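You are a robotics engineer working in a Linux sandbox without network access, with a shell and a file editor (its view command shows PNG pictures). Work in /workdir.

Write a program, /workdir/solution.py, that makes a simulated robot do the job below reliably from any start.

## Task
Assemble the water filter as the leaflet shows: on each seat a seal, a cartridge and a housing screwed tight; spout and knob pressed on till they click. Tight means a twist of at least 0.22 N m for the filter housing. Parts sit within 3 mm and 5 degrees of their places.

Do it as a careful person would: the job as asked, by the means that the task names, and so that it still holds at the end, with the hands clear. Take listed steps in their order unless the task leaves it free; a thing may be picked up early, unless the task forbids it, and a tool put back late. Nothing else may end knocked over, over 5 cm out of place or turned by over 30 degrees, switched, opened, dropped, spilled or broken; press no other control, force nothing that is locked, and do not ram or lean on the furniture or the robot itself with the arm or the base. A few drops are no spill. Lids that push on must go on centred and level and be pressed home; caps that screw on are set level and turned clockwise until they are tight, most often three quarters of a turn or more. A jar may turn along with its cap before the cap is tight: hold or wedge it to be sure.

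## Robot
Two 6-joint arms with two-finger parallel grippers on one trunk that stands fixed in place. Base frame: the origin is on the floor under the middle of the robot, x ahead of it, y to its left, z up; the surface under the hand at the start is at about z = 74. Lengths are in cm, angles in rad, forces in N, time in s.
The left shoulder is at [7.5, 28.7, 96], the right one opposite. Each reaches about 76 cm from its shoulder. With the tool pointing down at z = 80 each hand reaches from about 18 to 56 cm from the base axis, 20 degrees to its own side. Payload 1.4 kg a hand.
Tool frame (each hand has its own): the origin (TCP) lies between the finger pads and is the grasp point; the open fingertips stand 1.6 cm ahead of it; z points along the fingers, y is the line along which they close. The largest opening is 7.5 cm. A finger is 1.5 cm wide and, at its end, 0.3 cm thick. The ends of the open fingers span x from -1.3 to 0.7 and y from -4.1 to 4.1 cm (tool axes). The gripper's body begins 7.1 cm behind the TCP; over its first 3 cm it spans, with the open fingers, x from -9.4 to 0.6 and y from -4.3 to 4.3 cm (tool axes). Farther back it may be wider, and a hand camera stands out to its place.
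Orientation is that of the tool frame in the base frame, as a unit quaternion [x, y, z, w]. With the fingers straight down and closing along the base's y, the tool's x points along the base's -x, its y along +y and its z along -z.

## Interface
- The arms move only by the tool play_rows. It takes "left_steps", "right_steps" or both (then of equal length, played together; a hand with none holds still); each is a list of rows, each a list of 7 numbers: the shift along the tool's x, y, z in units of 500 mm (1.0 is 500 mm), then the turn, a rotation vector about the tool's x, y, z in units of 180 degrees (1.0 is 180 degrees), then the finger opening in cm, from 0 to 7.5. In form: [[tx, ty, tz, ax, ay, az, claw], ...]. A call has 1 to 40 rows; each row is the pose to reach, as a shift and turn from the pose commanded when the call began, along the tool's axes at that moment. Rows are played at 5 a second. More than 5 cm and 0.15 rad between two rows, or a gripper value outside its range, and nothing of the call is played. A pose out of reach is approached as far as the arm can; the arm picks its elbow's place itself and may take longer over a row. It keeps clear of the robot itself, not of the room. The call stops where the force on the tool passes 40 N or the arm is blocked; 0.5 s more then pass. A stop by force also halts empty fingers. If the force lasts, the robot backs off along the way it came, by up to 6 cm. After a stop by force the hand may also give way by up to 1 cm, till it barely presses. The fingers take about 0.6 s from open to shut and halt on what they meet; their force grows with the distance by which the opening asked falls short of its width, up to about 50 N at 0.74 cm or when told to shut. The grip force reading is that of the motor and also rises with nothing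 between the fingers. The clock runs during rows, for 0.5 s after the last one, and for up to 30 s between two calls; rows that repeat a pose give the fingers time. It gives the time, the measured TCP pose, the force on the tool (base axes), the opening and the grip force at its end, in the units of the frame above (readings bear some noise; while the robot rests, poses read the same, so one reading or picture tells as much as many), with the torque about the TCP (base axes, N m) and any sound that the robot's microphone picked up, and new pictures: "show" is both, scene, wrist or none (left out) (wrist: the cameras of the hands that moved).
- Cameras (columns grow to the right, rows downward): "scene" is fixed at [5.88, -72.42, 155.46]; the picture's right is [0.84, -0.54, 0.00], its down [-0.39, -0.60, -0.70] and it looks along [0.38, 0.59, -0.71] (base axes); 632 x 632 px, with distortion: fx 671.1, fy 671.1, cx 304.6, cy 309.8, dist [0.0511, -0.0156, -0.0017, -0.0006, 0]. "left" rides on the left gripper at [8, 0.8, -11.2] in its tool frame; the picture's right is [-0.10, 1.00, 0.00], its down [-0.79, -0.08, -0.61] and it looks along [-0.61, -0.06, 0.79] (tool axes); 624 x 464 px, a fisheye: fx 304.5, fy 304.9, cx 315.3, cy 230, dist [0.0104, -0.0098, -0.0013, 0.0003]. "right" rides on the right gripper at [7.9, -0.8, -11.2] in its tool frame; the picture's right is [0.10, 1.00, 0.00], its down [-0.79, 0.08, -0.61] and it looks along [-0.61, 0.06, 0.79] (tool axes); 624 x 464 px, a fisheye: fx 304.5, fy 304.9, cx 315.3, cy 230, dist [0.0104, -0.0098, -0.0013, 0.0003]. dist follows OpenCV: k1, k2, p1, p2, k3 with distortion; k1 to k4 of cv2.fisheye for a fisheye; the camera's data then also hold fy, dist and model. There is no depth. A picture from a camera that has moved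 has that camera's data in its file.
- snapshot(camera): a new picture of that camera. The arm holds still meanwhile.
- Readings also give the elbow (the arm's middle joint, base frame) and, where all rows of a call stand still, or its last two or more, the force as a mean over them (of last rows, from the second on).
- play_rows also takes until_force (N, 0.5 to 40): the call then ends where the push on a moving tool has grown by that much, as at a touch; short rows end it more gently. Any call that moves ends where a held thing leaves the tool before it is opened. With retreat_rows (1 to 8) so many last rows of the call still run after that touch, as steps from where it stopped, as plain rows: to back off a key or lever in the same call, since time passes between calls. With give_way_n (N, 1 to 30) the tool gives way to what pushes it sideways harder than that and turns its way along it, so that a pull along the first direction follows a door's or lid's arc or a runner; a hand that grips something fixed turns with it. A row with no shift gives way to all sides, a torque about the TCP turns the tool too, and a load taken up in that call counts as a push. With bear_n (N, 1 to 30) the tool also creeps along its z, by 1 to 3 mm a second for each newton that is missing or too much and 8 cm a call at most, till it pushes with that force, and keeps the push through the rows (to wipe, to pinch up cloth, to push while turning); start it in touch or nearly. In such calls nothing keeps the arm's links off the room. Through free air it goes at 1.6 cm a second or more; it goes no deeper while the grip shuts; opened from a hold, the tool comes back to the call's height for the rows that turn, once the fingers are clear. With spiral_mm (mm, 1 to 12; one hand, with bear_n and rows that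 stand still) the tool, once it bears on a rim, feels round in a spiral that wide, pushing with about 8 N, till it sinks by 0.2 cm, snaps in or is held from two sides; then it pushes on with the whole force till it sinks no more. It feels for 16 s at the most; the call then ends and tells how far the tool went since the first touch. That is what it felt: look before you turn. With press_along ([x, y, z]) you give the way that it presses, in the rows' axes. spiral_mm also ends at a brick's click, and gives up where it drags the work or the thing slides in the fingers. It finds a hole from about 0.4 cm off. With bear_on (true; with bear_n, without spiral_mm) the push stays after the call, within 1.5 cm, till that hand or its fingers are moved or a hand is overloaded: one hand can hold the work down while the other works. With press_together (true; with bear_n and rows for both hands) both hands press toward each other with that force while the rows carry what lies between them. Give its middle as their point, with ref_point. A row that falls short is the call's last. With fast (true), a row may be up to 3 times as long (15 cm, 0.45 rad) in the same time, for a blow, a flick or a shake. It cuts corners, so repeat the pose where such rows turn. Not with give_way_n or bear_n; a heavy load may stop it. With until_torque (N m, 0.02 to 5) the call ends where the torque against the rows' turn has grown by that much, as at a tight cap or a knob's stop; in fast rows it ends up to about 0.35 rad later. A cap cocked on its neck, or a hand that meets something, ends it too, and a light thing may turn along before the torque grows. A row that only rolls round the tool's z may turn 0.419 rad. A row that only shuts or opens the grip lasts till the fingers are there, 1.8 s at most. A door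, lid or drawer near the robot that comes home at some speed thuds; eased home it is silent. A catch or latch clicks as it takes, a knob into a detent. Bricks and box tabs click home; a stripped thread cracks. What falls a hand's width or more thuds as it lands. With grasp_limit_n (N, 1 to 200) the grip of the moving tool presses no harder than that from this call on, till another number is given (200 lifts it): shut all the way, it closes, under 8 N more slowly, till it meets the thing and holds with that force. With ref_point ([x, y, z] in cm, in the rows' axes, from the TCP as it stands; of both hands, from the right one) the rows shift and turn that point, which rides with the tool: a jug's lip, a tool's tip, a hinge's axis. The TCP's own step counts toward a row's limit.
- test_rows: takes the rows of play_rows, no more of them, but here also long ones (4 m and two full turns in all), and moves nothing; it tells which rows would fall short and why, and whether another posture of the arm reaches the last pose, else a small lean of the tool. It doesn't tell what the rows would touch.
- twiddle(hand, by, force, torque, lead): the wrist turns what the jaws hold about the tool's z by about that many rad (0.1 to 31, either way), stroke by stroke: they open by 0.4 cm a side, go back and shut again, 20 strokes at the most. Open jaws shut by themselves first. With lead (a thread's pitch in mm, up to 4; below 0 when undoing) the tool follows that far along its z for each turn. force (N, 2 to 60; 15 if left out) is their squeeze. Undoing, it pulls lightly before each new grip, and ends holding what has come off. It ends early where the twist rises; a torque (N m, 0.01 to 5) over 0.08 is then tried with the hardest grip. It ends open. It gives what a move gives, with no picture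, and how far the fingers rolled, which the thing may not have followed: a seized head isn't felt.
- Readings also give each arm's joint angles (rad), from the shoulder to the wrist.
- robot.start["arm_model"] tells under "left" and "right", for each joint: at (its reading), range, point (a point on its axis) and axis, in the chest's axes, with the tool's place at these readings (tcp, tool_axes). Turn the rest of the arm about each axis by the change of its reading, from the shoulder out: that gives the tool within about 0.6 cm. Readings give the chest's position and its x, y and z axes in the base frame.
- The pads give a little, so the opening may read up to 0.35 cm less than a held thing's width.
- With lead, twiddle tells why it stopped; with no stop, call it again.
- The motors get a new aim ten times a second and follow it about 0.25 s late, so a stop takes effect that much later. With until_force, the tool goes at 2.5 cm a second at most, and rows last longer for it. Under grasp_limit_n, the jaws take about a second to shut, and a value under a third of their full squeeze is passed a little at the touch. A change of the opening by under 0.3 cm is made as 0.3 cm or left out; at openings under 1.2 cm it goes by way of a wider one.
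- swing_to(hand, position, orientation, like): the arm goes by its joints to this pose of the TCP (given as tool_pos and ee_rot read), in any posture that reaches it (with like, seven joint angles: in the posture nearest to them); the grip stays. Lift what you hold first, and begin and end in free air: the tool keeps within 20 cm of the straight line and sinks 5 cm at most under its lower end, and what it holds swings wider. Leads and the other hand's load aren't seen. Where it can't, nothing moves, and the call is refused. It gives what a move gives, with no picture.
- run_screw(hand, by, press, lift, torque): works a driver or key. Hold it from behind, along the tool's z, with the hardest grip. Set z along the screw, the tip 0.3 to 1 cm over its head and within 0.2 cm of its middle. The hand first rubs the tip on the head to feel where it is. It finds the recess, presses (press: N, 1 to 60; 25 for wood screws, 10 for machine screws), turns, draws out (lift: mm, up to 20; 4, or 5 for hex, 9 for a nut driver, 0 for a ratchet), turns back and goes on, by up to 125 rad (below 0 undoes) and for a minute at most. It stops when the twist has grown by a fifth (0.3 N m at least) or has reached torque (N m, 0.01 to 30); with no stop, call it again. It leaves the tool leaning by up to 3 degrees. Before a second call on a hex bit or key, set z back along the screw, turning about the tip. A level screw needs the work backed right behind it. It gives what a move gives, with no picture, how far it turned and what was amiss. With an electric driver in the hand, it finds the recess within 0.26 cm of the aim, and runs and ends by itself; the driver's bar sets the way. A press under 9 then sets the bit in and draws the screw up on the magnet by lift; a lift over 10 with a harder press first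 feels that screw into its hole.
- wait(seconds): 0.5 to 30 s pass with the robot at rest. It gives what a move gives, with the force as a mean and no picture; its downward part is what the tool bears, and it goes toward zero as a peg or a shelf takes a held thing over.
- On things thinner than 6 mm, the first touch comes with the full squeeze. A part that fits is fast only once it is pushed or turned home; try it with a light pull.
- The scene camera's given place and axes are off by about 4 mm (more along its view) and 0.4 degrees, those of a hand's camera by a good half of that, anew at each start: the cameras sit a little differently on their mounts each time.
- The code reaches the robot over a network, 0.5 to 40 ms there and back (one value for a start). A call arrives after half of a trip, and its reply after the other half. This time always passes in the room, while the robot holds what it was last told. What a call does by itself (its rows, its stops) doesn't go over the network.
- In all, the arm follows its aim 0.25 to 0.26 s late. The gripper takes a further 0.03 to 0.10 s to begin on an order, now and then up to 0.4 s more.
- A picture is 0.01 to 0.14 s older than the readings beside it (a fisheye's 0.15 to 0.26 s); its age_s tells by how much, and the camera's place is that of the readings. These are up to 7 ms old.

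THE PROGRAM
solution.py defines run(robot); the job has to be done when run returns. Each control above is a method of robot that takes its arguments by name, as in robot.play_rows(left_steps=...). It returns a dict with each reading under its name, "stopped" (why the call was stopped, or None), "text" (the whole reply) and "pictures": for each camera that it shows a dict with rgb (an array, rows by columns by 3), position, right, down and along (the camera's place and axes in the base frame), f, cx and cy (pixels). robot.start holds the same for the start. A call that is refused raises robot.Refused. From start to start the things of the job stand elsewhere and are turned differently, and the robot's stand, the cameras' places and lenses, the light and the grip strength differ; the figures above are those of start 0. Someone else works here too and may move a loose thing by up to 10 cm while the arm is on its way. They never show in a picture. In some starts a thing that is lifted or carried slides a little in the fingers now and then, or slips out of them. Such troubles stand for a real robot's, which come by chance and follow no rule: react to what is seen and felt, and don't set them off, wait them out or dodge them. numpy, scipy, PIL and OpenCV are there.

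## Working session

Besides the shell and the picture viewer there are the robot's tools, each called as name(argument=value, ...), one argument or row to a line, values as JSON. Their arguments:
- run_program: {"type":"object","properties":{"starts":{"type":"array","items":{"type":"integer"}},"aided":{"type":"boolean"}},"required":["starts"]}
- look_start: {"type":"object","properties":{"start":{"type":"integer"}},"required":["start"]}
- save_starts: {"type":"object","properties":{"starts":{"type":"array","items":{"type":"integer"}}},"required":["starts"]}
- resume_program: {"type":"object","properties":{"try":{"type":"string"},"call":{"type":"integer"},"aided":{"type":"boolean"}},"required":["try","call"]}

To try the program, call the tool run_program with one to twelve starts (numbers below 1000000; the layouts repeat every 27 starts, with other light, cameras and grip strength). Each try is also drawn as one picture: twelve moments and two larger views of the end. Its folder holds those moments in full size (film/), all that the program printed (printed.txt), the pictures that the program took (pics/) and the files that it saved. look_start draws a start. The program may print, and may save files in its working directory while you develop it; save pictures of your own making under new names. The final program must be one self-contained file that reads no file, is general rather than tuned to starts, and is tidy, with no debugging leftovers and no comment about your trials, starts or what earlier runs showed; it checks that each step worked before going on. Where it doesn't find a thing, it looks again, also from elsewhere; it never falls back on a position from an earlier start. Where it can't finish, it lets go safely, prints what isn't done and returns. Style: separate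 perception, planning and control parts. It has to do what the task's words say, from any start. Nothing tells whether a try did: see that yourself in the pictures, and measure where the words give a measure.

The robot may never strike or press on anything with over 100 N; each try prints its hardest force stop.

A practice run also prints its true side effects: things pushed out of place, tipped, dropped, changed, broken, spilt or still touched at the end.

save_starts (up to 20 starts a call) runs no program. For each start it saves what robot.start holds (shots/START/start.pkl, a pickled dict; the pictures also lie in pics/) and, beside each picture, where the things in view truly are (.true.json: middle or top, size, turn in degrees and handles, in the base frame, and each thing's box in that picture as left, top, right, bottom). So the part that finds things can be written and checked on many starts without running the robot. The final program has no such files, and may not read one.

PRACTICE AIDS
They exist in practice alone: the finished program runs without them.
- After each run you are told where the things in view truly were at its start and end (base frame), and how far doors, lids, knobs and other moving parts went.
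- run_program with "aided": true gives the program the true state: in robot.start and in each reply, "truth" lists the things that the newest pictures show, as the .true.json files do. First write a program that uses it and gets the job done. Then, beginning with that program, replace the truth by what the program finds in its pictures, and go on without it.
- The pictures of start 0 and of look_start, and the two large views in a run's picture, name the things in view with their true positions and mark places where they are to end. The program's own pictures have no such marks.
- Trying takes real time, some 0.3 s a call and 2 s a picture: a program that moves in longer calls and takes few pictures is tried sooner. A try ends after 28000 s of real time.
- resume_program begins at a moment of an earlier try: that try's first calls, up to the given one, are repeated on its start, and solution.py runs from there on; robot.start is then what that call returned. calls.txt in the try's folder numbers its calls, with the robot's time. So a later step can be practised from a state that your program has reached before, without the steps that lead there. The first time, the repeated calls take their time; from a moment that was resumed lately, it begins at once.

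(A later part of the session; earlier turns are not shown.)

```bash
cd /workdir && cat src/d2_*.py src/d3_*.py
```

```text
# ======================================================================================
# Perception: finding and following the things
# ======================================================================================

WOOD_RGB = np.array([140.0, 100, 68])
HANDS = {"left": 1, "right": -1}


class Chart:
    """The table from above: for each colour and height, the share of the views that show it there."""

    def __init__(self, views, centre=(55, 0), half=(45, 70), cell=0.5):
        self.views, self.cell = views, cell
        x, y = [c + np.arange(-h, h + cell / 2, cell) for c, h in zip(centre, half)]
        self.points = np.stack(np.meshgrid(x, y, [TABLE], indexing="ij"), -1)[:, :, 0]
        self.labels = [view.colours() for view in views]
        self.allowed = np.ones(self.points.shape[:2], bool)
        self.pixels = {}

    def share(self, colour, height):
        level = round(2 * height) / 2
        if level not in self.pixels:
            self.pixels[level] = [np.int16(np.clip(view.project(self.points + level * Z).round(), -1, 9999))
                                  for view in self.views]
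        labels = np.array([cv2.remap(image, pixels, None, cv2.INTER_NEAREST)
                           for image, pixels in zip(self.labels, self.pixels[level])])
        return np.float32((labels & colour > 0).sum(0) / ((labels > 0).sum(0) + min(0.1 * len(labels), 0.5)))

    def explain(self, thing):
        """Takes a known thing out of the views, so that it is neither found again nor in the way."""
        if thing.kind in (SEAL_REST, HOLDER):
            return
        hulls = [solid.surface(0.3) for solid in thing.solids]
        for view, labels in zip(self.views, self.labels):
            labels[view.silhouette(hulls) & ((labels & RED == 0) | (thing.kind is SEAL))] = 0

    def disc(self, diameter):
        return cv2.getStructuringElement(cv2.MORPH_ELLIPSE, (int(diameter / self.cell) | 1,) * 2)

    def off_table(self):
        """The wide areas that are not table: floor, walls and the leaflet."""
        foreign = cv2.medianBlur(np.uint8(self.share(FOREIGN, 0) > 0.55), 5)
        return cv2.morphologyEx(foreign, cv2.MORPH_OPEN, np.ones((25, 25), np.uint8)) > 0

    def matcher(self, colour, solids):
        """For any turn, a map of how well a coloured piece's section fits there and stands out from its surround."""
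        height = np.mean([solid.frame[2, 3] for solid in solids])
        radius = max(norm(solid.surface(0)[:, :2]).max() for solid in solids)
        belt = max(1.2, max(solid.half[:2].min() for solid in solids) * 0.7)
        size = int((radius + belt + 1) / self.cell)
        steps = np.arange(-size, size + 1) * self.cell
        grid = np.stack(np.meshgrid(steps, steps, height + np.array([-0.4, 0, 0.4]), indexing="ij"), -1)
        distance = np.min([solid.distance(grid) for solid in solids], (0, 3))
        inside, around = [np.float32(m / m.sum()) for m in (distance < 0.12, (distance > 0.85) & (distance < 0.85 + belt))]
        share = self.share(colour, height)
        spill = share + 0.3 * (self.share(SEEN, height) == 0).astype(np.float32)
        share, spill = [cv2.GaussianBlur(m, (0, 0), (belt - 0.9) / 2 / self.cell) for m in (share, spill)]
        return lambda yaw: cv2.filter2D(share, -1, spun(inside, yaw)) - cv2.filter2D(spill, -1, spun(around, yaw))

    def candidates(self, kind, count):
        """The poses at rest that agree best with a kind's colours, and their scores."""
        found = []
        for rest, floor in itertools.product(kind.rests, kind.floors):
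            bonus = 0.12 * (kind is KNOB and rest[2, 2] > 0.9)
            rest = shifted(rest, floor * Z - apply(rest, kind.centre) * [1, 1, 0])
            matchers = [self.matcher(colour, [solid.moved(rest) for solid in solids]) for colour, solids in kind.paints]
            for yaw in [0] if kind.round and rest[2, 2] > 0.9 else np.arange(0, 360, 10):
                score = self.allowed * np.mean([matcher(yaw) for matcher in matchers], 0)
                for _ in range(2):
                    _, best, _, peak = cv2.minMaxLoc(score)
                    found.append((best + bonus * (best > 0.1), pose(rz(yaw * DEG), self.points[peak[::-1]]) @ rest))
                    cv2.circle(score, peak, int(3 / self.cell), 0, -1)
        chosen = []
        for score, T in sorted(found, key=lambda f: -f[0]):
            if len(chosen) < count and score > 0.12 and not any(alike(kind, T, other) for _, other in chosen):
                chosen.append((score, T))
        return [(score, T) for score, T in chosen if score > chosen[0][0] - 0.25]


def spun(pattern, degrees):
    middle = (len(pattern) - 1) / 2
    return cv2.warpAffine(pattern, cv2.getRotationMatrix2D((middle, middle), float(degrees), 1), pattern.shape)


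def alike(kind, A, B):
    shift = apply(A, kind.centre) - apply(B, kind.centre)
    angle = angle_between(A[:3, 2], B[:3, 2]) if kind.round else gap(A, B)[1]
    return norm(shift[:2]) < (6 if kind is BASE else 2) and abs(shift[2]) < 0.7 and angle < 25 * DEG


def fit_resting(view, kind, guess, blockers, slack=1.0, search=0.0):
    """The pose of a thing that lies near a guess, after a coarse search as far as asked."""
    frame = pose(p=apply(guess, kind.centre))
    pixel = norm(frame[:3, 3] - view.eye) / view.f
    if search:
        swing = 0 if kind.round and abs(guess[2, 2]) > 0.9 else 0.14
        step = max(4 * pixel, search / 7)
        poses = variations(guess, frame, (0, 0, swing, search, search, 0), (1, 1, 0.07, step, step, 1))
        guess = best_of(view, kind.outline, guess, poses, step / pixel)[0]
        frame = pose(p=apply(guess, kind.centre))
    tilt = (0.08 if kind is SPOUT else 0.015) * slack
    widths = (9, 6, 4, 3, 2) if pixel < 0.09 else (6, 4, 3, 2)
    return fit_pose(view, kind.outline, guess, (tilt, tilt, 0.15, 0.8, 0.8, 0.3 * slack), widths, frame, blockers)


def share_in_view(view, thing, blockers):
    points = thing.kind.outline(apply(inv(thing.pose), view.eye)).moved(thing.pose).points
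    return (view.shows(points) & ~hidden(points, view.eye, blockers)).mean()


def rests_under_seals(world):
    """Likely poses of the seal rest, with scores: the seals lie along it, one of them on its middle."""
    places = [seal.pose[:3, 3] for seal in world.all(LOOSE, kind=SEAL)]
    return [(0.4, pose(rz(heading(b - a)), [a[0], a[1], TABLE])) for a, b in itertools.permutations(places, 2)]


def find(world, chart, kind):
    """The best supported thing of a kind that the views show besides the known things, if any."""
    best, least = None, 0.8
    guesses = chart.candidates(kind, 8 if kind is SPOUT else 4)
    for score, guess in guesses + (rests_under_seals(world) if kind is SEAL_REST else []):
        thing = Thing(kind, guess)
        blockers = world.blockers(thing)
        sharpness = [share_in_view(view, thing, blockers) ** 2 * view.f / norm(thing.centre - view.eye)
                     for view in chart.views]
        fits = [fit_resting(chart.views[i], kind, guess, blockers) for i in np.argsort(sharpness)[::-1][:3]]
        fits = [fit for fit in fits if fit.in_view > 0.3]
        if fits:
            centres = np.array([apply(fit.pose, kind.centre) for fit in fits])
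            scatter = norm(centres - np.median(centres, 0))
            merit = score + np.mean([fit.support for fit in fits]) - 0.15 * scatter.mean()
            fit = fits[np.argmax([fit.support for fit in fits] - 0.2 * scatter)]
            twin = any(alike(kind, fit.pose, other.pose) for other in world.all(LOOSE, FITTED, kind=kind))
            if merit > least and fit.support > kind.sure and not twin:
                best, least = Thing(kind, fit.pose), merit
    return best


def chart_of(world, views):
    chart = Chart(views)
    for thing in world.all(LOOSE, FITTED):
        chart.explain(thing)
    chart.allowed = ~chart.off_table()
    return chart


def complete(world, chart):
    """Adds the things that the world lacks, as far as the chart shows them; tells whether there were any."""
    added = False
    for kind in INVENTORY:
        while world.lacks(kind) and (thing := find(world, chart, kind)):
            world.add(thing)
            chart.explain(thing)
            added = True
    return added


def map_table(world, chart):
    """Notes where the leaflet stands and how far the table reaches."""
    beyond = chart.points[~chart.allowed]
    beyond = beyond[(beyond[:, 0] > world.base.pose[0, 3]) & (abs(beyond[:, 1]) < 45)]
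    if len(beyond):
        foot = beyond[beyond[:, 0] < beyond[:, 0].min() + 7]
        leaflet = box((0, 12), (foot[:, 1].min() - 1, foot[:, 1].max() + 1), (0, 32))
        world.walls = FURNITURE + [leaflet.moved(pose(ry(15 * DEG), [foot[:, 0].min(), 0, TABLE]))]
    foreign = cv2.morphologyEx(np.uint8(chart.share(FOREIGN, 0) > 0.55), cv2.MORPH_OPEN, chart.disc(3))
    world.table = chart.points[::4, ::4][cv2.dilate(foreign, chart.disc(13))[::4, ::4] == 0]


def levelled(base):
    return pose(rz(heading(base[:3, 0])), [base[0, 3], base[1, 3], BASE_LEVEL])


def fit_base(view, guess, blockers, tilt, shift, width):
    """The filter base near a guess. Its near side shows two edges, so either may lead the way."""
    frame, spread, fits = pose(p=guess[:3, 3]), [tilt] * 3 + [shift] * 3, []
    for outline, reach in itertools.product((base_body_outline, deck_outline), (width, width / 2)):
        rough = fit_pose(view, outline, guess, spread, (reach, 0.7 * reach, 5), frame, blockers).pose
        fits.append(fit_pose(view, base_outline, guess, spread, (6, 4, 3, 2), frame,
                             [*blockers, *Thing(BASE, rough).solids[1:]], rough))
        if fits[-1].support > 0.9:
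            break
    return max(fits, key=lambda fit: fit.support)


def find_base(view, near, radius, blockers=()):
    """The filter base within some distance of a place, in a view whose camera may be several degrees off."""
    chart = Chart([view], near[:2], (radius + 22, radius + 22), 1.0)
    chart.allowed = norm(chart.points[..., :2] - near[:2]) < radius
    best = None
    for _, guess in chart.candidates(BASE, 4):
        fit = fit_base(view, guess, blockers, 0.06, 2.0, 18)
        if fit.in_view > 0.4 and fit.support > (best.support if best else 0.75):
            best = fit
        if best and best.support > 0.9:
            break
    return best


def first_sight(models, views, scene):
    """Finds the filter base and notes each arm's sightings of it; gives its place and the doubt in it, or None."""
    chart = Chart(views + [scene], cell=1.0)
    chart.allowed = abs(chart.points[..., 1]) < 45
    for _, guess in chart.candidates(BASE, 6):
        fits = {view: fit for view in views if (fit := find_base(view, guess[:3, 3], 10))}
        if len(fits) > 1:
            break
    else:
        return None
    base = levelled(max(fits.values(), key=lambda fit: fit.support * fit.in_view).pose)
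    for view, fit in fits.items():
        if gap(fit.pose, base)[1] < 0.4:
            note_sighting(models[view.side], view, fit)
    base = calibrate(list(models.values()), base, 10)
    for view in views:
        view.camera = models[view.side].camera(view.joints)
        if view not in fits:
            note_sighting(models[view.side], view, fit_base(view, base, (), 0.03, 1.5, 14))
    fit = fit_base(scene, base, (), 0.02, 1.5, 16)
    if fit.support > 0.55 and fit.in_view > 0.5:
        ray = fit.pose[:3, 3] - scene.eye
        return levelled(shifted(fit.pose, ray / ray[2] * (BASE_LEVEL - fit.pose[2, 3]))), 0.6
    return base, 5


def note_sighting(model, view, fit):
    if fit.support > 0.8 and fit.in_view > 0.4:
        noise = np.linalg.inv(fit.information) + np.diag([0.003] * 3 + [0.12] * 3) ** 2
        model.sightings.append((view.joints, inv(view.camera) @ fit.pose, np.linalg.cholesky(np.linalg.inv(noise)).T))


def aim_scene(scene, base, blockers=()):
    """Shifts the scene camera to where it sees the filter base at its known place."""
    fit = fit_base(scene, base, blockers, 0.005, 0.8, 12)
    if fit.support > 0.55 and fit.in_view > 0.3:
        scene.camera = shifted(scene.camera, base[:3, 3] - fit.pose[:3, 3])


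def calibrate(models, anchor, doubt):
    """Fits the errors of the arms to their sightings of the filter base; gives its place near the anchor."""
    def placed(x):
        return shifted(anchor @ pose(rz(x[2] * DEG)), [x[0], x[1], 0])

    def residual(x):
        misses = [x[:3] / doubt]
        for model, parameters in zip(models, x[3:].reshape(len(models), -1)):
            model.set_parameters(parameters)
            misses += [(parameters - model.PRIOR) / model.SPREAD, model.misses(placed(x)).ravel()]
        return np.concatenate(misses)

    x = np.concatenate([np.zeros(3)] + [model.parameters for model in models])
    while True:
        x = gauss_newton(residual, x, 3)
        residual(x)
        sizes = [norm(model.misses(placed(x))) for model in models]
        worst = np.argmax([size.max(initial=0) for size in sizes])
        if sizes[worst].max(initial=0) < 8:
            return placed(x)
        del models[worst].sightings[np.argmax(sizes[worst])]


class Eyes:
    """Turns the robot's pictures into views, with each camera's colours and mount set right."""

    def __init__(self, start, models):
        self.models, self.gains = models, {}
        for side, model in models.items():
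            view = View(start["pictures"][side], model.mount)
            fit = fit_pose(view, partial(finger_outline, HANDS[side]), pose(), [0.005] * 3 + [0.25] * 3,
                           (14, 8, 5, 3, 2), view.camera)
            if fit.support > 0.6:
                model.mount = inv(fit.pose) @ model.mount

    def view(self, name, picture, reading):
        joints = {side: model.motor_state(reading) for side, model in self.models.items()}
        arms = [solid for side in SIDES if side != name for solid in arm_solids(self.models[side], joints[side])]
        if name in SIDES:
            model = self.models[name]
            tool = model.tool(joints[name])
            hulls = [apply(tool, hull) for hull in gripper_hulls(HANDS[name], reading[name + "_opening"])]
            view = View(picture, model.camera(joints[name]), gripper=hulls, arms=arms)
            view.side, view.joints, view.tool = name, joints[name], tool
        else:
            view = View(picture, camera_pose(picture), arms=arms)
        if name not in self.gains:
            self.gains[name] = wood_gain(view)
        view.gain = self.gains[name]
        return view


def wood_gain(view):
    """The factors for red, green and blue that give the table its usual colour."""
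    points = box_corners(np.arange(30, 70), np.arange(-45, 45), [TABLE])
    rgb = view.sample(view.rgb, view.project(points))[view.shows(points)] + 1.0
    wood = rgb[(abs(np.log(rgb[:, 0] / rgb[:, 1]) - 0.38) < 0.27) & (abs(np.log(rgb[:, 1] / rgb[:, 2]) - 0.5) < 0.42)]
    return np.float32(WOOD_RGB / np.median(wood, 0) if len(wood) > 50 else np.ones(3))


def follow(world, view, thing):
    """The pose of a loose thing as a view shows it, or None if it isn't about where it was."""
    for search in (0, 1.5):
        fit = fit_resting(view, thing.kind, thing.pose, world.blockers(thing), search=search)
        if fit.support > thing.kind.sure + 0.15 * (search == 0) and fit.in_view > 0.25:
            return fit.pose
    return None


def sight_base(world, view, known=None):
    """The filter base as a view shows it, or None. A sighting from nearly the same place may be given."""
    blockers = world.blockers(world.base)
    if known is not None:
        fit = fit_pose(view, base_outline, known, [0.004] * 3 + [0.2] * 3, (7, 4, 3, 2), pose(p=known[:3, 3]),
                       blockers + Thing(BASE, known).solids[1:])
        if fit.support > 0.7:
            return fit.pose
    fit = fit_base(view, world.base.pose, blockers, 0.012, 0.7, 16)
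    if fit.support < 0.7:
        fit = find_base(view, world.base.pose[:3, 3], 13)
    if fit is None:
        return None
    distance, angle = gap(levelled(fit.pose), world.base.pose)
    if fit.in_view > 0.3 and (distance > 1.2 or angle > 2.5 * DEG):
        world.place_base(levelled(fit.pose))
    return fit.pose


def review(world, view):
    """Checks all that a view should show and seeks what is lacking; tells whether anything has changed."""
    before = world.base.pose
    if share_in_view(view, world.base, world.blockers(world.base)) > 0.45:
        sight_base(world, view)
    changed = world.base.pose is not before
    for thing in world.all(LOOSE):
        if norm(thing.centre - view.eye) < 42 and share_in_view(view, thing, world.blockers(thing)) > 0.6:
            seen = follow(world, view, thing)
            if seen is None:
                thing.state, changed = LOST, True
            elif norm(apply(seen, thing.kind.centre) - thing.centre) > 1.2:
                thing.pose, changed = seen, True
    if any(world.lacks(kind) for kind in INVENTORY):
        changed |= complete(world, chart_of(world, [view]))
    return changed


def fit_held(world, view, thing, grip):
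    """The pose of a held part in the tool's frame. Between the pads it may have slid and swung."""
    kind, pads = thing.kind, view.tool @ pose(p=1.0 * Z)
    guess = thing.pose = view.tool @ grip
    blockers = world.blockers(thing)
    roll = 0.15 if kind is SEAL else 0.02
    spread = (roll, 0.12, roll, 0.4, 0.25 if kind is SEAL else 0.08, 0.4)
    fit = fit_pose(view, kind.outline, guess, spread, (9, 6, 4, 3, 2), pads, blockers)
    if fit.support < kind.sure + 0.3:
        poses = variations(guess, pads, (0.26 * (kind is SEAL), 0.52, 0, 1.5, 0, 1.5), (0.087, 0.087, 1, 0.3, 1, 0.3))
        slid = best_of(view, kind.outline, guess, poses, 4)[0]
        other = fit_pose(view, kind.outline, slid, spread, (6, 4, 3, 2), pads, blockers)
        fit = other if other.support > fit.support + 0.12 else fit
    return inv(view.tool) @ fit.pose if fit.support > kind.sure - 0.1 else grip


def fit_seated(world, view, site, base):
    """The pose, in the filter base's frame, of the part on a site; None if the view shows none there."""
    thing, frame = site.thing, site.pose(base, site.rest)
    guess = base @ inv(world.base.pose) @ thing.pose
    blockers = [solid.moved(base @ inv(world.base.pose)) for solid in world.blockers(thing)]
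    if site.kind is SEAL:
        hanging = [pose(ry(tilt * DEG), [offset, 0, lift + 2.85 * np.sin(tilt * DEG)])
                   for tilt in (0, 6, 12, 18, 24) for offset in (0, 0.4, 0.8, 1.2, 1.6) for lift in (0, 0.35, 0.7, 1.1)]
        poses, spread = frame @ pose(ROUND)[:, None] @ np.array(hanging), [0.1] * 3 + [0.3] * 3
    else:
        swing = 0.6 * (site.kind is SPOUT)
        poses = variations(guess, frame, (0, 0, swing, 0, 0, 1.6), (1, 1, 0.04, 1, 1, 0.2))
        spread = (0.03, 0.03, 0.1, 0.08, 0.08, 0.3)
    start = best_of(view, site.kind.outline, guess, poses.reshape(-1, 4, 4), 3)[0]
    fits = [fit_pose(view, site.kind.outline, T, spread, (6, 4, 3, 2), frame, blockers) for T in (guess, start)]
    fit = max(fits, key=lambda fit: fit.support)
    return inv(base) @ fit.pose if fit.support > site.kind.sure else None
```

```bash
cd /workdir && cat src/e_*.py src/f_*.py
```

```text
# ======================================================================================
# Planning: grasps, and the way of a part to its site
# ======================================================================================

def finger_balls():
    """Balls that fill one finger: centre, radius and the room that each should have."""
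    rows = []
    for z, near, far, thick, count in ((1.45, 0.5, -0.5, 0.3, 3), (0.7, 0.55, -1.1, 0.42, 3), (0, 0.6, -1.6, 0.55, 4),
                                       (-0.7, 0.65, -2.0, 0.65, 4), (-1.4, 0.65, -2.4, 0.75, 4),
                                       (-2.4, 0.6, -3.1, 1.15, 4), (-3.6, 0.5, -4.1, 1.6, 4),
                                       (-4.8, 0.3, -5.6, 2.0, 4), (-6, 0.1, -7.8, 2.4, 5)):
        rows += [[x, 0.08 + thick / 2, z, thick / 2, 0.4 + 0.1 * (1.45 - z)] for x in np.linspace(near, far, count)]
    return np.array(rows)


FINGER = finger_balls()
PALM = np.vstack([balls(1.6, box_corners((-7.8, -4.4, -0.9), (-3, 0, 3), (-8.6,))),
                  balls(3.3, box_corners((-4.4,), (0,), (-12, -16))),
                  balls(1.0, box_corners((0, 2.2, 4.4, 6.6), (0,), (-12.4,))), balls(1.9, [8.7, 0, -11.8])])
LINKS = ((2, balls(4.0, np.linspace([6, 0, 6], [20, 0, 6], 3))), (3, balls(4.5, 0 * X)), (4, balls(3.8, [0 * X, 5 * X])))
NO_LOAD = np.zeros((0, 4))
STANDOFF, LIFT = 4.5, 4.0
RELAY = 2.0       # the price of setting a part down and taking it anew


def backed(tool, distance=STANDOFF):
    return tool @ pose(p=-distance * Z)


def arm_balls(model, q, opening, load=NO_LOAD):
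    """Centres of the balls that fill an arm at each of many postures, their radii and the room they want."""
    frames = model.frames(q)
    half = np.broadcast_to(opening, q.shape[:-1])[..., None, None] / 2
    fingers = [apply(frames[-1], (FINGER[:, :3] + half * Y) * [1, side, 1]) for side in (1, -1)]
    others = [(frames[-1], np.vstack([PALM, load]))] + [(frames[j], link) for j, link in LINKS]
    radii = np.concatenate([FINGER[:, 3]] * 2 + [link[:, 3] for _, link in others])
    room = np.r_[FINGER[:, 4], FINGER[:, 4], np.full(len(radii) - 2 * len(FINGER), 1.6)]
    return np.concatenate(fingers + [apply(T, link[:, :3]) for T, link in others], -2), radii, room


def reach_price(model, poses):
    """What it costs to work near the arm's limits; the last axis but two lists poses that go together."""
    margin = model.solve(poses)[1].min(-1)
    return np.where(margin > 0.06, (np.maximum(0.3 - margin, 0) / 0.22) ** 2, np.inf)


def room_price(model, poses, opening, solids, slack=0.0):
    """What it costs to work close to other things."""
    points, radii, room = arm_balls(model, model.solve(poses)[0], opening[:, None])
    share = np.minimum((clearance(points, radii, solids, 1.6) + slack) / room, 1)
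    worst = share.min((-1, -2))
    return np.where(worst > 0.1, 2 * (1 - worst) ** 2 + (1 - share[:, 0]).sum(-1) / 20, np.inf)


def work_prices(model, tools, opening, prices, solids, stations, slack=0.0):
    """Adds the prices of reach and of room for tool poses; `stations` gives the poses that go with each."""
    prices = np.array(np.broadcast_to(prices, tools.shape[:-2]), float)
    opening = np.broadcast_to(opening, prices.shape)
    open_ = np.isfinite(prices)
    prices[open_] += reach_price(model, stations(tools[open_]))
    if solids is not None:
        which = np.argwhere(np.isfinite(prices))
        for batch in np.array_split(which, 1 + len(which) // 150):
            at = tuple(batch.T)
            prices[at] += room_price(model, stations(tools[at]), opening[at], solids, slack)
    return prices


@dataclass(eq=False)
class Stop:
    """Poses in which a part may be taken or left, the price of each, and how far it is lifted there."""
    poses: np.ndarray
    price: object = 0.0
    lift: float = LIFT
    slack: float = 0.0        # by this much the fingers may crowd their surround
    site: Site = None

    def passes(self, tools):
        """The poses that a grasp passes: at the part, backed off from it and lifted with it."""
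        return np.stack([tools, backed(tools, 1.2), backed(tools), shifted(tools, self.lift / 2 * Z),
                         shifted(tools, self.lift * Z)], -3)

    def rate(self, model, kind, grasps, solids):
        """For each grasp the best tool pose here and its price. Without solids only the reach counts."""
        poses = (self.poses[:, None] @ pose(ROUND)).reshape(-1, 4, 4) if kind.round else self.poses
        holds = grasps.poses
        if self.site and kind is SEAL:
            holds = np.array([hooking(hold, inv(hold), pose(), 0, 0.3) for hold in holds])
        tools = poses @ holds[:, None]
        askew, dip, camera_on_top = abs(tools[..., 2, 1]), -tools[..., 2, 2], tools[..., 2, 0] > 0.2
        prices = np.where((dip > -0.02) & (askew < 0.65), self.price + grasps.price[:, None] + 1.5 * askew ** 2, np.inf)
        if self.site:
            out_of_sight = angle_between(inv(grasps.poses @ model.mount)[:, None, :3, 3], Z) > 38 * DEG
            prices = np.where(camera_on_top | out_of_sight, np.inf, prices + 9 * np.maximum(0.6 - dip, 0))
        prices = work_prices(model, tools, grasps.opening[:, None], prices, solids, self.passes, self.slack)
        best = np.arange(len(tools)), prices.argmin(1)
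        return tools[best], prices[best]


def site_stop(world, site):
    if site.kind is SEAL:
        return Stop(site.pose(world.base.pose, NECK_TOP)[None], lift=2.5, slack=0.2, site=site)
    T, lift = site.pose(world.base.pose, site.rest), site.entry - site.rest + 1.5
    if site.kind.round:
        return Stop(T[None], lift=lift, site=site)
    yaw = heading(T[:3, 0]) + np.radians(np.arange(-180, 180, 10))
    swivel = abs(wrap(yaw) - heading(T[:3, 0]))
    prices = np.where(abs(wrap(yaw)) < 140 * DEG, 0.3 * swivel, np.inf)
    return Stop(pose(rz(yaw), T[:3, 3]), prices, lift, site=site)


def spare_spots(world, solids, count=16):
    """Well spread points of the table with room round them, near enough to one of the arms."""
    points = world.table[(world.table[:, 0] > 27) & (norm(abs(world.table[:, :2]) - [6, 29]) < 56)]
    room = np.min([clearance(points + height * Z, 0, solids[len(FURNITURE):], 12) for height in (1, 6)], 0)
    spots = []
    while len(spots) < count and room.max(initial=0) > 4.5:
        best = np.argmax(room - 0.06 * abs(points[:, 1]))
        if room[best] > 4.5:
            spots.append(points[best])
        room[norm(points - points[best]) < 7] = 0
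    return spots


def table_stops(world, kind, solids, may_lie):
    """All the ways in which a part may be left on the table."""
    stops = []
    for spot, rest in itertools.product(spare_spots(world, solids), kind.rests):
        standing = rest[2, 2] > 0.9
        rest = shifted(rest, 0.4 * (kind is SEAL) * Z - apply(rest, kind.centre) * [1, 1, 0])
        for T in pose(ROUND[:1] if standing else ROUND[::2], spot) @ rest:
            room = clearance(apply(T, kind.balls[:, :3]), kind.balls[:, 3], solids[1:], 4).min()
            if room > 1.5 and (standing or may_lie):
                price = 0.2 * (4 - room) + 0.6 * (not standing) + 2 * (kind is SEAL)
                stops.append(Stop(T[None], price, slack=0.1))
    return stops


@dataclass
class Leg:
    """One carry: who takes the part how, and where it goes."""
    price: float
    side: str
    thing: Thing
    width: float
    opening: float
    take: np.ndarray          # the tool's poses
    leave: np.ndarray
    lift: float
    stop: Stop


def cheapest_route(costs):
    """From costs by arm, stop and grasp: the price and the legs (arm, grasp, from, to) from stop 0 to stop 1."""
    value = np.full(costs.shape[1], np.inf)
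    value[1] = 0
    for _ in range(4):
        leave = costs + value[:, None]
        take = costs + leave.min(1)[:, None]
        value[2:] = take.min((0, 2))[2:] + RELAY
    legs, here = [], 0
    while here != 1 and len(legs) < 4:
        arm, grasp = np.unravel_index(take[:, here].argmin(), take[:, here].shape)
        legs.append((arm, grasp, here, leave[arm, :, grasp].argmin()))
        here = legs[-1][-1]
    return take[:, 0].min(), legs


def plan_leg(world, models, thing, site, holder=None, grasp=None, direct=True):
    """The first leg of a part's cheapest way to its site, or None. A holder and its grasp may be given."""
    kind, solids = thing.kind, world.solids(thing)
    grasps = kind.grasps if holder is None else grasp + kind.grasps
    goal = site_stop(world, site)
    lift = goal.lift + 1 if norm((thing.pose - site.pose(world.base.pose, 0))[:2, 3]) < 2 else LIFT
    stops = [Stop(thing.pose[None], lift=lift, slack=0.2), goal]
    rated, exact = {}, set()

    def costs():
        for a, s in itertools.product(range(2), range(len(stops))):
            if (a, s) not in rated:
                rated[a, s] = stops[s].rate(models[SIDES[a]], kind, grasps, None)
        table = np.array([[rated[a, s][1] for s in range(len(stops))] for a in range(2)])
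        if holder is not None:
            table[:, 0], table[SIDES.index(holder), 0, 0] = np.inf, 0
            table[SIDES.index(holder), 1, 0] += 0 if direct else 20
        return table

    while True:
        price, legs = cheapest_route(costs())
        rough = {(a, s) for a, _, *ends in legs for s in ends} - exact
        if np.isfinite(price) and rough:
            for a, s in rough:
                rated[a, s] = stops[s].rate(models[SIDES[a]], kind, grasps, solids)
            exact |= rough
        elif price > RELAY + 0.5 and len(stops) == 2 and (spare := table_stops(world, kind, solids, kind in (HOUSING, SPOUT))):
            stops += spare
        elif np.isfinite(price):
            a, g, _, s = legs[0]
            return Leg(price, SIDES[a], thing, grasps.width[g], grasps.opening[g], rated[a, 0][0][g], rated[a, s][0][g],
                       lift, stops[s])
        else:
            return None


def plan_rest(world, model, thing, grasp):
    """The leg that takes a held part to the best free place on the table."""
    solids, legs = world.solids(thing), []
    for stop in table_stops(world, thing.kind, solids, may_lie=True):
        (tool,), (price,) = stop.rate(model, thing.kind, grasp, solids)
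        legs.append(Leg(price, model.side, thing, grasp.width[0], grasp.opening[0], None, tool, LIFT, stop))
    if not any(np.isfinite(leg.price) for leg in legs):
        raise Mishap(f"there is no place to leave the {thing.kind.name}")
    return min(legs, key=lambda leg: leg.price)


# ======================================================================================
# Planning: where to look from, how to get there and how to turn a part on its site
# ======================================================================================

VIEW_TURNS = (ROUND[:, None, None] @ ry(-np.radians([0, 15, 30, 45, 58]))[:, None] @ DOWN
              @ rz(np.radians([0, -45, 45, -90, 90]))).reshape(-1, 3, 3)
EXITS = box_corners((0, 5), (0, 4, 9, 15, 24), (0, 8, 18))      # back along the fingers, up, in toward the shoulder
CRUISE = TABLE + 11.5     # no loose thing is as tall as this, seen or not
STROKE_STEP = 5 * DEG
SURVEY = (((24, 12, 110), 5, 34), ((39, 16, 102), -8, 30), ((42, 44, 104), -62, 38), ((22, 38, 110), -12, 44))
SURVEY_SHIFTS = ((0, 0, 0), (-2, -5, 3))


def viewpoint(eye, bearing, dip):
    """The pose of a hand's camera that looks down by an angle; its pictures are upside down."""
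    return pose(rz(bearing) @ ry(dip) @ np.array([Y, Z, X]).T, eye)


def survey_poses(model, shift):
    """Tool poses from which a hand's camera sees the table; SURVEY lists the left one's eye, bearing and dip."""
    hand = HANDS[model.side]
    return [viewpoint(np.add(eye, shift) * [1, hand, 1], hand * bearing * DEG, dip * DEG) @ inv(model.mount)
            for eye, bearing, dip in SURVEY]


def parking(side):
    return pose(DOWN, [25, 45 * HANDS[side], 98])


def plan_view(model, target, distance, like, solids, screens, load=NO_LOAD, unlike=()):
    """The price and the tool's pose for a clear look at a point: near one posture, and away from earlier eyes."""
    tools = np.concatenate([backed(pose(VIEW_TURNS, target), distance * k) for k in (1, 1.4)])
    prices = reach_price(model, tools[:, None])
    tools, prices = tools[np.isfinite(prices)], prices[np.isfinite(prices)]
    if not len(tools):
        return np.inf, None
    q, eyes = model.solve(tools)[0], (tools @ model.mount)[:, :3, 3]
    points, radii, _ = arm_balls(model, q, WIDEST, load)
    room = clearance(points, radii, solids, 3).min(1)
    low = np.maximum(CRUISE - (points[..., 2] - radii).min(1), 0)
    marks = target + 2 * np.vstack([spokes(4), Z])
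    rays = marks[:, None] + np.linspace(0.1, 0.8, 12)[:, None] * (eyes[:, None, None] - marks[:, None])
    screened = (clearance(rays, 0, screens, 0.1).min(-1) < 0).mean(-1)
    sight = eyes - target
    prices += (np.where(room > 1, 3 - room, np.inf) + 0.3 * low + 4 * screened + 0.05 * norm(sight)
               + 5 * np.maximum(0.62 - unit(sight)[:, 2], 0) + 0.6 * norm(q - like))
    for eye in unlike:
        prices += 5 * np.maximum(1 - angle_between(sight, eye - target) / (45 * DEG), 0)
    return prices.min(), tools[prices.argmin()]


def sweep_prices(model, starts, ends, opening, load, solids):
    """For straight moves of the joints: the price of each, and the least room on it."""
    q = starts[:, None] + np.linspace(0, 1, 15)[:, None] * (ends - starts)[:, None]
    points, radii, _ = arm_balls(model, q, opening, load)
    room = clearance(points, radii, solids, 3)
    steps = np.diff(points, axis=1)
    crowded = 30 * (1 - np.minimum(room[:, 1:], room[:, :-1]) / 3) ** 2
    low = 3 * np.clip((CRUISE - (points[:, 1:, :, 2] + points[:, :-1, :, 2]) / 2 + radii) / 3, 0, 1)
    prices = norm(steps).mean(-1) + (norm(steps) * crowded).max(-1) + (norm(steps[..., :2]) * low).max(-1)
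    return prices.sum(1), room.min((1, 2))


def exits(model, q):
    """Postures that lead up and out of the clutter round a posture."""
    tool = model.tool(q)
    inward = unit((model.true.origin - tool[:3, 3]) * [1, 1, 0])
    postures, margin = model.solve(shifted(tool, EXITS[1:] @ [-tool[:3, 2], Z, inward]))
    raised = q - np.outer([0, 0.2, 0.45], np.eye(6)[1])
    return np.vstack([raised, postures[margin > 0.05]])


def plan_transit(model, start, goal, opening, load, solids):
    """Postures that lead from one posture to another, above and round all that is known."""
    sweep = partial(sweep_prices, model, opening=opening, load=load, solids=solids)
    ways = [exits(model, end) for end in (start, goal)]
    (out, out_room), (into, in_room) = [sweep(np.tile(way[0], (len(way), 1)), way) for way in ways]
    if in_room[0] < -0.5:
        raise Mishap("there is no room for the hand")
    places = [model.tool(way)[:, :3, 3] for way in ways]
    bounds = out[:, None] + into + 0.8 * norm(places[0][:, None] - places[1])
    order = np.argsort(bounds, None)
    best, least = None, np.inf
    for batch in np.array_split(order, 1 + len(order) // 30):
        i, j = np.unravel_index(batch, bounds.shape)
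        if bounds[i[0], j[0]] > least:
            break
        prices, room = sweep(ways[0][i], ways[1][j])
        room = np.min([room, out_room[i], in_room[j]], 0)
        prices = np.where(room > min(0.4, out_room[0], in_room[0]) - 0.4, prices + out[i] + into[j], np.inf)
        if prices.min() < least:
            best, least = (i[prices.argmin()], j[prices.argmin()]), prices.min()
    if best is None:
        raise Mishap("there is no free way for the arm")
    return [start] + [ways[k][i] for k, i in enumerate(best) if i] + [goal]


def paced(model, postures, step=4.0, turn=0.135):
    """Rows that lead through postures, slowing down at each."""
    rows = []
    for a, b in itertools.pairwise(postures):
        fine = np.linspace(0, 1, 41)
        tools = model.nominal.tool(a + fine[:, None] * (b - a))
        moves = inv(tools[:-1]) @ tools[1:]
        effort = np.maximum(norm(moves[:, :3, 3]) / step, norm(rotvec(moves[:, :3, :3])) / turn)
        effort = np.r_[0, np.cumsum(np.maximum(effort, abs(b - a).max() / 40 / 0.2) + 1e-6)]
        pace = np.r_[0.5, np.ones(int(effort[-1])), 0.5]
        rows += list(a + np.interp(np.cumsum(pace) / pace.sum() * effort[-1], effort, fine)[:, None] * (b - a))
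    return rows


def aligned(tool, grip, goal):
    """The pose near a tool's pose that puts the held part's axis and origin on those of a goal."""
    held = tool @ grip
    tool = turned(tool, turn_onto(held[:3, 2], goal[:3, 2]), held[:3, 3])
    return shifted(tool, goal[:3, 3] - held[:3, 3])


def hooking(tool, grip, neck_top, pull, height):
    """The tool's pose with a seal's far side hanging over a neck, pulled toward the fingers by some way."""
    held = tool @ grip
    out = tool[:3, 1] * np.sign(tool[:3, 1] @ (tool[:3, 3] - held[:3, 3]))
    out, up = unit(out * [1, 1, 0]), neck_top[:3, 2]
    tool = aligned(tool, grip, pose(turn_onto(Z, unit(up - 0.19 * out)), neck_top[:3, 3] + pull * out))
    lowest = np.vstack([apply(tool, box_corners((-0.65, 0.65), (0,), (1.6,))), (tool @ grip)[:3, 3] + 2.6 * out + 0.5 * up])
    return shifted(tool, (height - ((lowest - neck_top[:3, 3]) @ up).min()) * up)


@dataclass
class Stroke:
    """One turn of a part on its site, from gripping it to letting go."""
    price: float
    side: str
    angle: float
    tools: np.ndarray
    width: float
    opening: float


def plan_stroke(model, thing, angle, solids):
    """A stroke that turns a part about its axis by as much of an angle as the arm can, or None."""
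    grasps, way = thing.kind.turning, np.copysign(STROKE_STEP, angle)
    tools = thing.pose @ pose(rz(np.arange(72) * way))[:, None] @ grasps.poses
    prices = work_prices(model, tools, grasps.opening, grasps.price, solids, lambda T: T[:, None])
    ends = prices + work_prices(model, tools, grasps.opening, np.where(np.isfinite(prices), 0, np.inf), solids,
                                lambda T: np.stack([backed(T, STANDOFF / 2), backed(T)], 1))
    starts = ends.copy()
    if thing.kind is SPOUT:
        starts[np.cos(np.arange(72) * way) < -0.1] = np.inf
    wanted = min(int(np.ceil(abs(angle) / STROKE_STEP)), 44)
    best, worst = None, prices
    for steps in range(wanted + 1):
        worst = np.maximum(worst, np.roll(prices, -steps, 0))
        total = worst + (starts + np.roll(ends, -steps, 0)) / 4 + 4 * np.log((wanted + 0.2) / (steps + 0.2))
        i, g = np.unravel_index(total.argmin(), total.shape)
        if total[i, g] < (best.price if best else np.inf) and (steps or not wanted):
            size = min(abs(angle), steps * STROKE_STEP)
            turns = i * way + np.linspace(0, np.sign(angle) * size, int(np.ceil(size / 0.125)) + 1)
            best = Stroke(total[i, g], model.side, size, thing.pose @ pose(rz(turns)) @ grasps.poses[g],
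                          grasps.width[g], grasps.opening[g])
    return best


def swivel(world, thing):
    """The turn that points a part along the filter base, by way of the side that is away from the robot."""
    return 0.0 if thing.kind.round else heading(world.base.pose[:3, 0]) - heading(thing.pose[:3, 0])


def plan_nudge(model, seat, low_side, solids):
    """The price and two poses of the shut fingers that push the low side of a hanging seal in to its neck."""
    turns = rz(heading(low_side)) @ ROUND[:, None] @ ry(-np.radians([0, 10, 20, 30, 38, 45, 52])) @ DOWN
    turns = turns.reshape(-1, 3, 3)
    reach = abs(low_side @ turns) @ [0.65, 0.4, 0]
    tips = seat + (SEAL_OUTER + 0.25 + reach)[:, None] * low_side + (0.3 + 0.65 * abs(turns[:, 2, :1])) * Z
    tools = backed(pose(turns, tips), 1.6)

    def passes(T):
        out = shifted(T, 1.6 * low_side)
        return np.stack([T, out, shifted(out, 3 * Z)], 1)

    prices = work_prices(model, tools, 0, 2 * (1 - abs(low_side @ turns)[:, 1]) - turns[:, 2, 0], solids, passes, 0.1)
    return prices.min(), passes(tools[[prices.argmin()]])[0]
```

```bash
cd /workdir && cat src/h_*.py
```

```text
# ======================================================================================
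# Control: the motions of one arm
# ======================================================================================

class Arm:
    """Moves an arm by its joint angles. Poses are true ones, as far as the arm's model knows them."""

    SHAKE = 2.2 * DEAD_BAND * [1, 1, -1, 1, 1, 1]

    def __init__(self, robot, side):
        self.robot, self.side, self.reading = robot, side, robot.start
        self.model = ArmModel(robot.start, side)
        self.aim, self.opening = self.joints, WIDEST
        self.load, self.grip = None, None       # the thing in the hand, and its pose in the tool's frame
        self.held_width, self.open_width = None, None
        self.clicks = 0

    @property
    def joints(self):
        return self.model.motor_state(self.reading)

    @property
    def tool(self):
        return self.model.tool(self.joints)

    @property
    def command(self):
        return self.model.tool(self.aim)

    @property
    def holds(self):
        return abs(self.reading[self.side + "_opening"] - self.held_width) < 0.3

    @property
    def twist(self):
        """The torque about the upright with which the work resists a clockwise turn (N m)."""
        return self.reading[self.side + "_ft_torque"][2]

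    @property
    def load_balls(self):
        if self.load is None:
            return NO_LOAD
        return np.c_[apply(self.grip, self.load.kind.balls[:, :3]), self.load.kind.balls[:, 3]]

    @property
    def grasp(self):
        return grasps([(inv(self.grip), self.held_width, self.open_width, 0.0)])

    def play(self, path, opening=None, may_stop=False, show="none", **options):
        """Plays a list of postures and tells why that ended early, if it may and did."""
        self.opening = self.opening if opening is None else float(opening)
        for first in range(0, len(path), 40):
            part = np.array(path[first:first + 40])
            moves = inv(self.model.nominal.tool(self.aim)) @ self.model.nominal.tool(part)
            rows = np.c_[moves[:, :3, 3] / 50, rotvec(moves[:, :3, :3]) / np.pi, np.full(len(part), self.opening)]
            try:
                self.reading = self.robot.play_rows(**{self.side + "_steps": rows.tolist()}, **options,
                                                    show=show if first + 40 >= len(path) else "none")
            except self.robot.Refused as refusal:
                raise Mishap(f"a move was refused: {refusal}") from None
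            self.clicks += any(sound in str(self.reading.get("heard")) for sound in ("snap", "click"))
            stop = self.reading["stopped"] or ("out of reach" if "out of reach" in self.reading["text"] else None)
            self.aim = self.joints if stop else part[-1]
            if stop and not may_stop:
                raise Mishap(f"the {self.side} arm stopped: {stop}")
            if stop:
                return stop
        return None

    def line(self, *tools, step=2.0):
        """The postures that lead straight from pose to pose."""
        poses = []
        for a, b in itertools.pairwise((self.command,) + tools):
            distance, angle = gap(a, b)
            poses += list(between(a, b, int(max(distance / step, angle / 0.1)) + 1))
        path, margin = self.model.solve(np.array(poses))
        if margin.min() < min(self.model.solve(self.command)[1], 0) - 0.02:
            raise Mishap(f"a pose is beyond the {self.side} arm's reach")
        return list(path)

    def shaken(self, path):
        """A path followed by a fading shake, which frees the joints from their friction."""
        end = path[-1] if path else self.aim
        return path + [end + self.SHAKE * (1 - i / 6) * (-1) ** i for i in range(6)] + [end, end]

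    def settle(self, path, **options):
        """Comes to rest in free air, exactly at the end of a path."""
        self.play(self.shaken(path), **options)
        self.aim = self.joints

    def reach(self, *tools, step=1.2, **options):
        """Goes straight through poses and makes sure that nothing kept the hand from the last."""
        self.play(self.shaken(self.line(*tools, step=step)), **options)
        if gap(self.tool, tools[-1])[0] > 0.9:
            raise Mishap(f"something is in the way of the {self.side} hand")
        self.aim = self.joints

    def shut(self, width, squeeze):
        """Grips something of a known width."""
        self.held_width, self.open_width = width, self.opening
        self.play([self.aim] * 2, 0, grasp_limit_n=squeeze)
        if not self.holds:
            raise Mishap(f"the {self.side} hand missed its grip")

    def release(self):
        """Takes the strain off what is gripped and opens the fingers."""
        if abs(self.joints - self.aim).max() > 1.5 * DEG:
            self.play(paced(self.model, [self.aim, self.joints]), may_stop=True)
        self.play([self.aim] * 2, self.open_width, may_stop=True)
        self.load = None

    def withdraw(self, tool):
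        """Goes straight to a pose to get clear, as far as the arm's reach allows."""
        path, margin = self.model.solve(between(self.command, tool, int(gap(self.command, tool)[0] / 1.5) + 2))
        path = list(path[:max(np.cumprod(margin > -0.02).sum(), 1)])
        self.play(path + path[-1:], may_stop=True)

    def press(self, force, point):
        """Builds up a force on a point and takes it back at once."""
        q, model = self.joints, self.model
        lever = model.nominal.tool(q)[:3, 3] + point - model.tool(q)[:3, 3]
        push = model.nominal.jacobian(q, lever)[:3].T @ force / STIFFNESS
        ramp = paced(model, [self.aim, q + push], 1.8, 0.06)
        if len(ramp) > 19:
            ramp = paced(model, [self.aim, q + push], 3.5, 0.12)
        self.play(ramp + ramp[::-1] + [q], may_stop=True)


# ======================================================================================
# Control: travelling and looking
# ======================================================================================

class Rig:
    """The two arms and the cameras. One arm works at a time, while the other waits at its side."""

    def __init__(self, robot):
        self.robot, self.world = robot, World()
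        self.arms = {side: Arm(robot, side) for side in SIDES}
        self.models = {side: arm.model for side, arm in self.arms.items()}
        self.eyes = Eyes(robot.start, self.models)

    @property
    def busy(self):
        """The arm that moved last."""
        return max(self.arms.values(), key=lambda arm: arm.reading["time"])

    def mate(self, arm):
        return next(other for other in self.arms.values() if other is not arm)

    def obstacles(self, arm):
        mate = self.mate(arm)
        return self.world.solids(arm.load) + arm_solids(mate.model, mate.joints)

    def route(self, arm, tool):
        goal, margin = arm.model.solve(tool)
        if margin < -0.02:
            raise Mishap(f"a pose is beyond the {arm.side} arm's reach")
        opening = arm.held_width if arm.load else arm.opening
        return paced(arm.model, plan_transit(arm.model, arm.aim, goal, opening, arm.load_balls, self.obstacles(arm)))

    def park(self, arm):
        if gap(arm.tool, parking(arm.side))[0] > 3:
            arm.play(self.route(arm, parking(arm.side)))

    def travel(self, arm, tool, opening=None):
        """Takes a hand to a pose, sets its fingers there and gives its camera's view."""
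        self.park(self.mate(arm))
        path = self.route(arm, tool)
        if opening is not None and opening != arm.opening:
            arm.play(path)
            path = []
        arm.settle(path, opening=opening, show="wrist")
        return self.look(arm)

    def look(self, arm):
        """The view in an arm's latest picture. A part in the hand is measured in it, and masked."""
        view = self.eyes.view(arm.side, arm.reading["pictures"][arm.side], arm.reading)
        if arm.load:
            if not arm.holds:
                raise Mishap(f"the {arm.load.kind.name} has slipped from the hand")
            arm.grip = fit_held(self.world, view, arm.load, arm.grip)
            arm.load.pose = view.tool @ arm.grip
            view.cover([solid.surface(0.15) for solid in arm.load.solids])
        return view

    def views(self, arm, target, subject=None, like=None, opening=None, distance=12.0):
        """Views of a point from up to three places, with the arm near the tool pose `like`."""
        self.park(self.mate(arm))
        posture = arm.aim if like is None else arm.model.solve(like)[0]
        screens = [solid for thing in self.world.all(LOOSE, FITTED) if thing not in (subject, self.world.base)
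                   for solid in thing.solids]
        eyes = []
        for _ in range(3):
            price, tool = plan_view(arm.model, target, distance, posture, self.obstacles(arm), screens,
                                    arm.load_balls, eyes)
            if not np.isfinite(price):
                raise Mishap(f"the {arm.side} hand finds no place to look from")
            view = self.travel(arm, tool, opening)
            eyes.append(view.eye)
            yield view

    def tour(self, shift=(0, 0, 0)):
        """Views of the whole table from both hands and, last, from the scene camera."""
        views = []
        for arm in self.arms.values():
            views += [self.travel(arm, tool, WIDEST) for tool in survey_poses(arm.model, shift)]
        self.park(self.busy)
        picture = self.robot.snapshot(camera="scene")["pictures"]["scene"]
        return views + [self.eyes.view("scene", picture, self.busy.reading)]

    def survey(self):
        """Finds the filter base, calibrates the arms on it and charts the table."""
        start = self.robot.start
        views = [self.eyes.view(side, start["pictures"][side], start) for side in SIDES]
        for shift in SURVEY_SHIFTS:
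            *more, scene = self.tour(shift)
            views += more
            if sight := first_sight(self.models, views, scene):
                break
        else:
            raise Mishap("the filter base was not found")
        self.world.place_base(calibrate(list(self.models.values()), *sight))
        aim_scene(scene, self.world.base.pose)
        for view in views:
            view.camera = self.models[view.side].camera(view.joints)
        chart = chart_of(self.world, views + [scene])
        complete(self.world, chart)
        map_table(self.world, chart)

    def search(self, kind):
        """Looks for things of a kind round where they were last, then over the whole table."""
        world, known = self.world, len(self.world.all(LOOSE, kind=kind))
        for thing in world.all(LOST, kind=kind):
            arm = self.arms[SIDES[int(thing.centre[1] < 0)]]
            for view in itertools.islice(self.views(arm, thing.centre, distance=20), 2):
                review(world, view)
                if len(world.all(LOOSE, kind=kind)) > known:
                    return
        for shift in SURVEY_SHIFTS[::-1]:
            views = self.tour(shift)
            aim_scene(views[-1], world.base.pose, world.blockers(world.base))
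            complete(world, chart_of(world, views))
            if len(world.all(LOOSE, kind=kind)) > known:
                return
```

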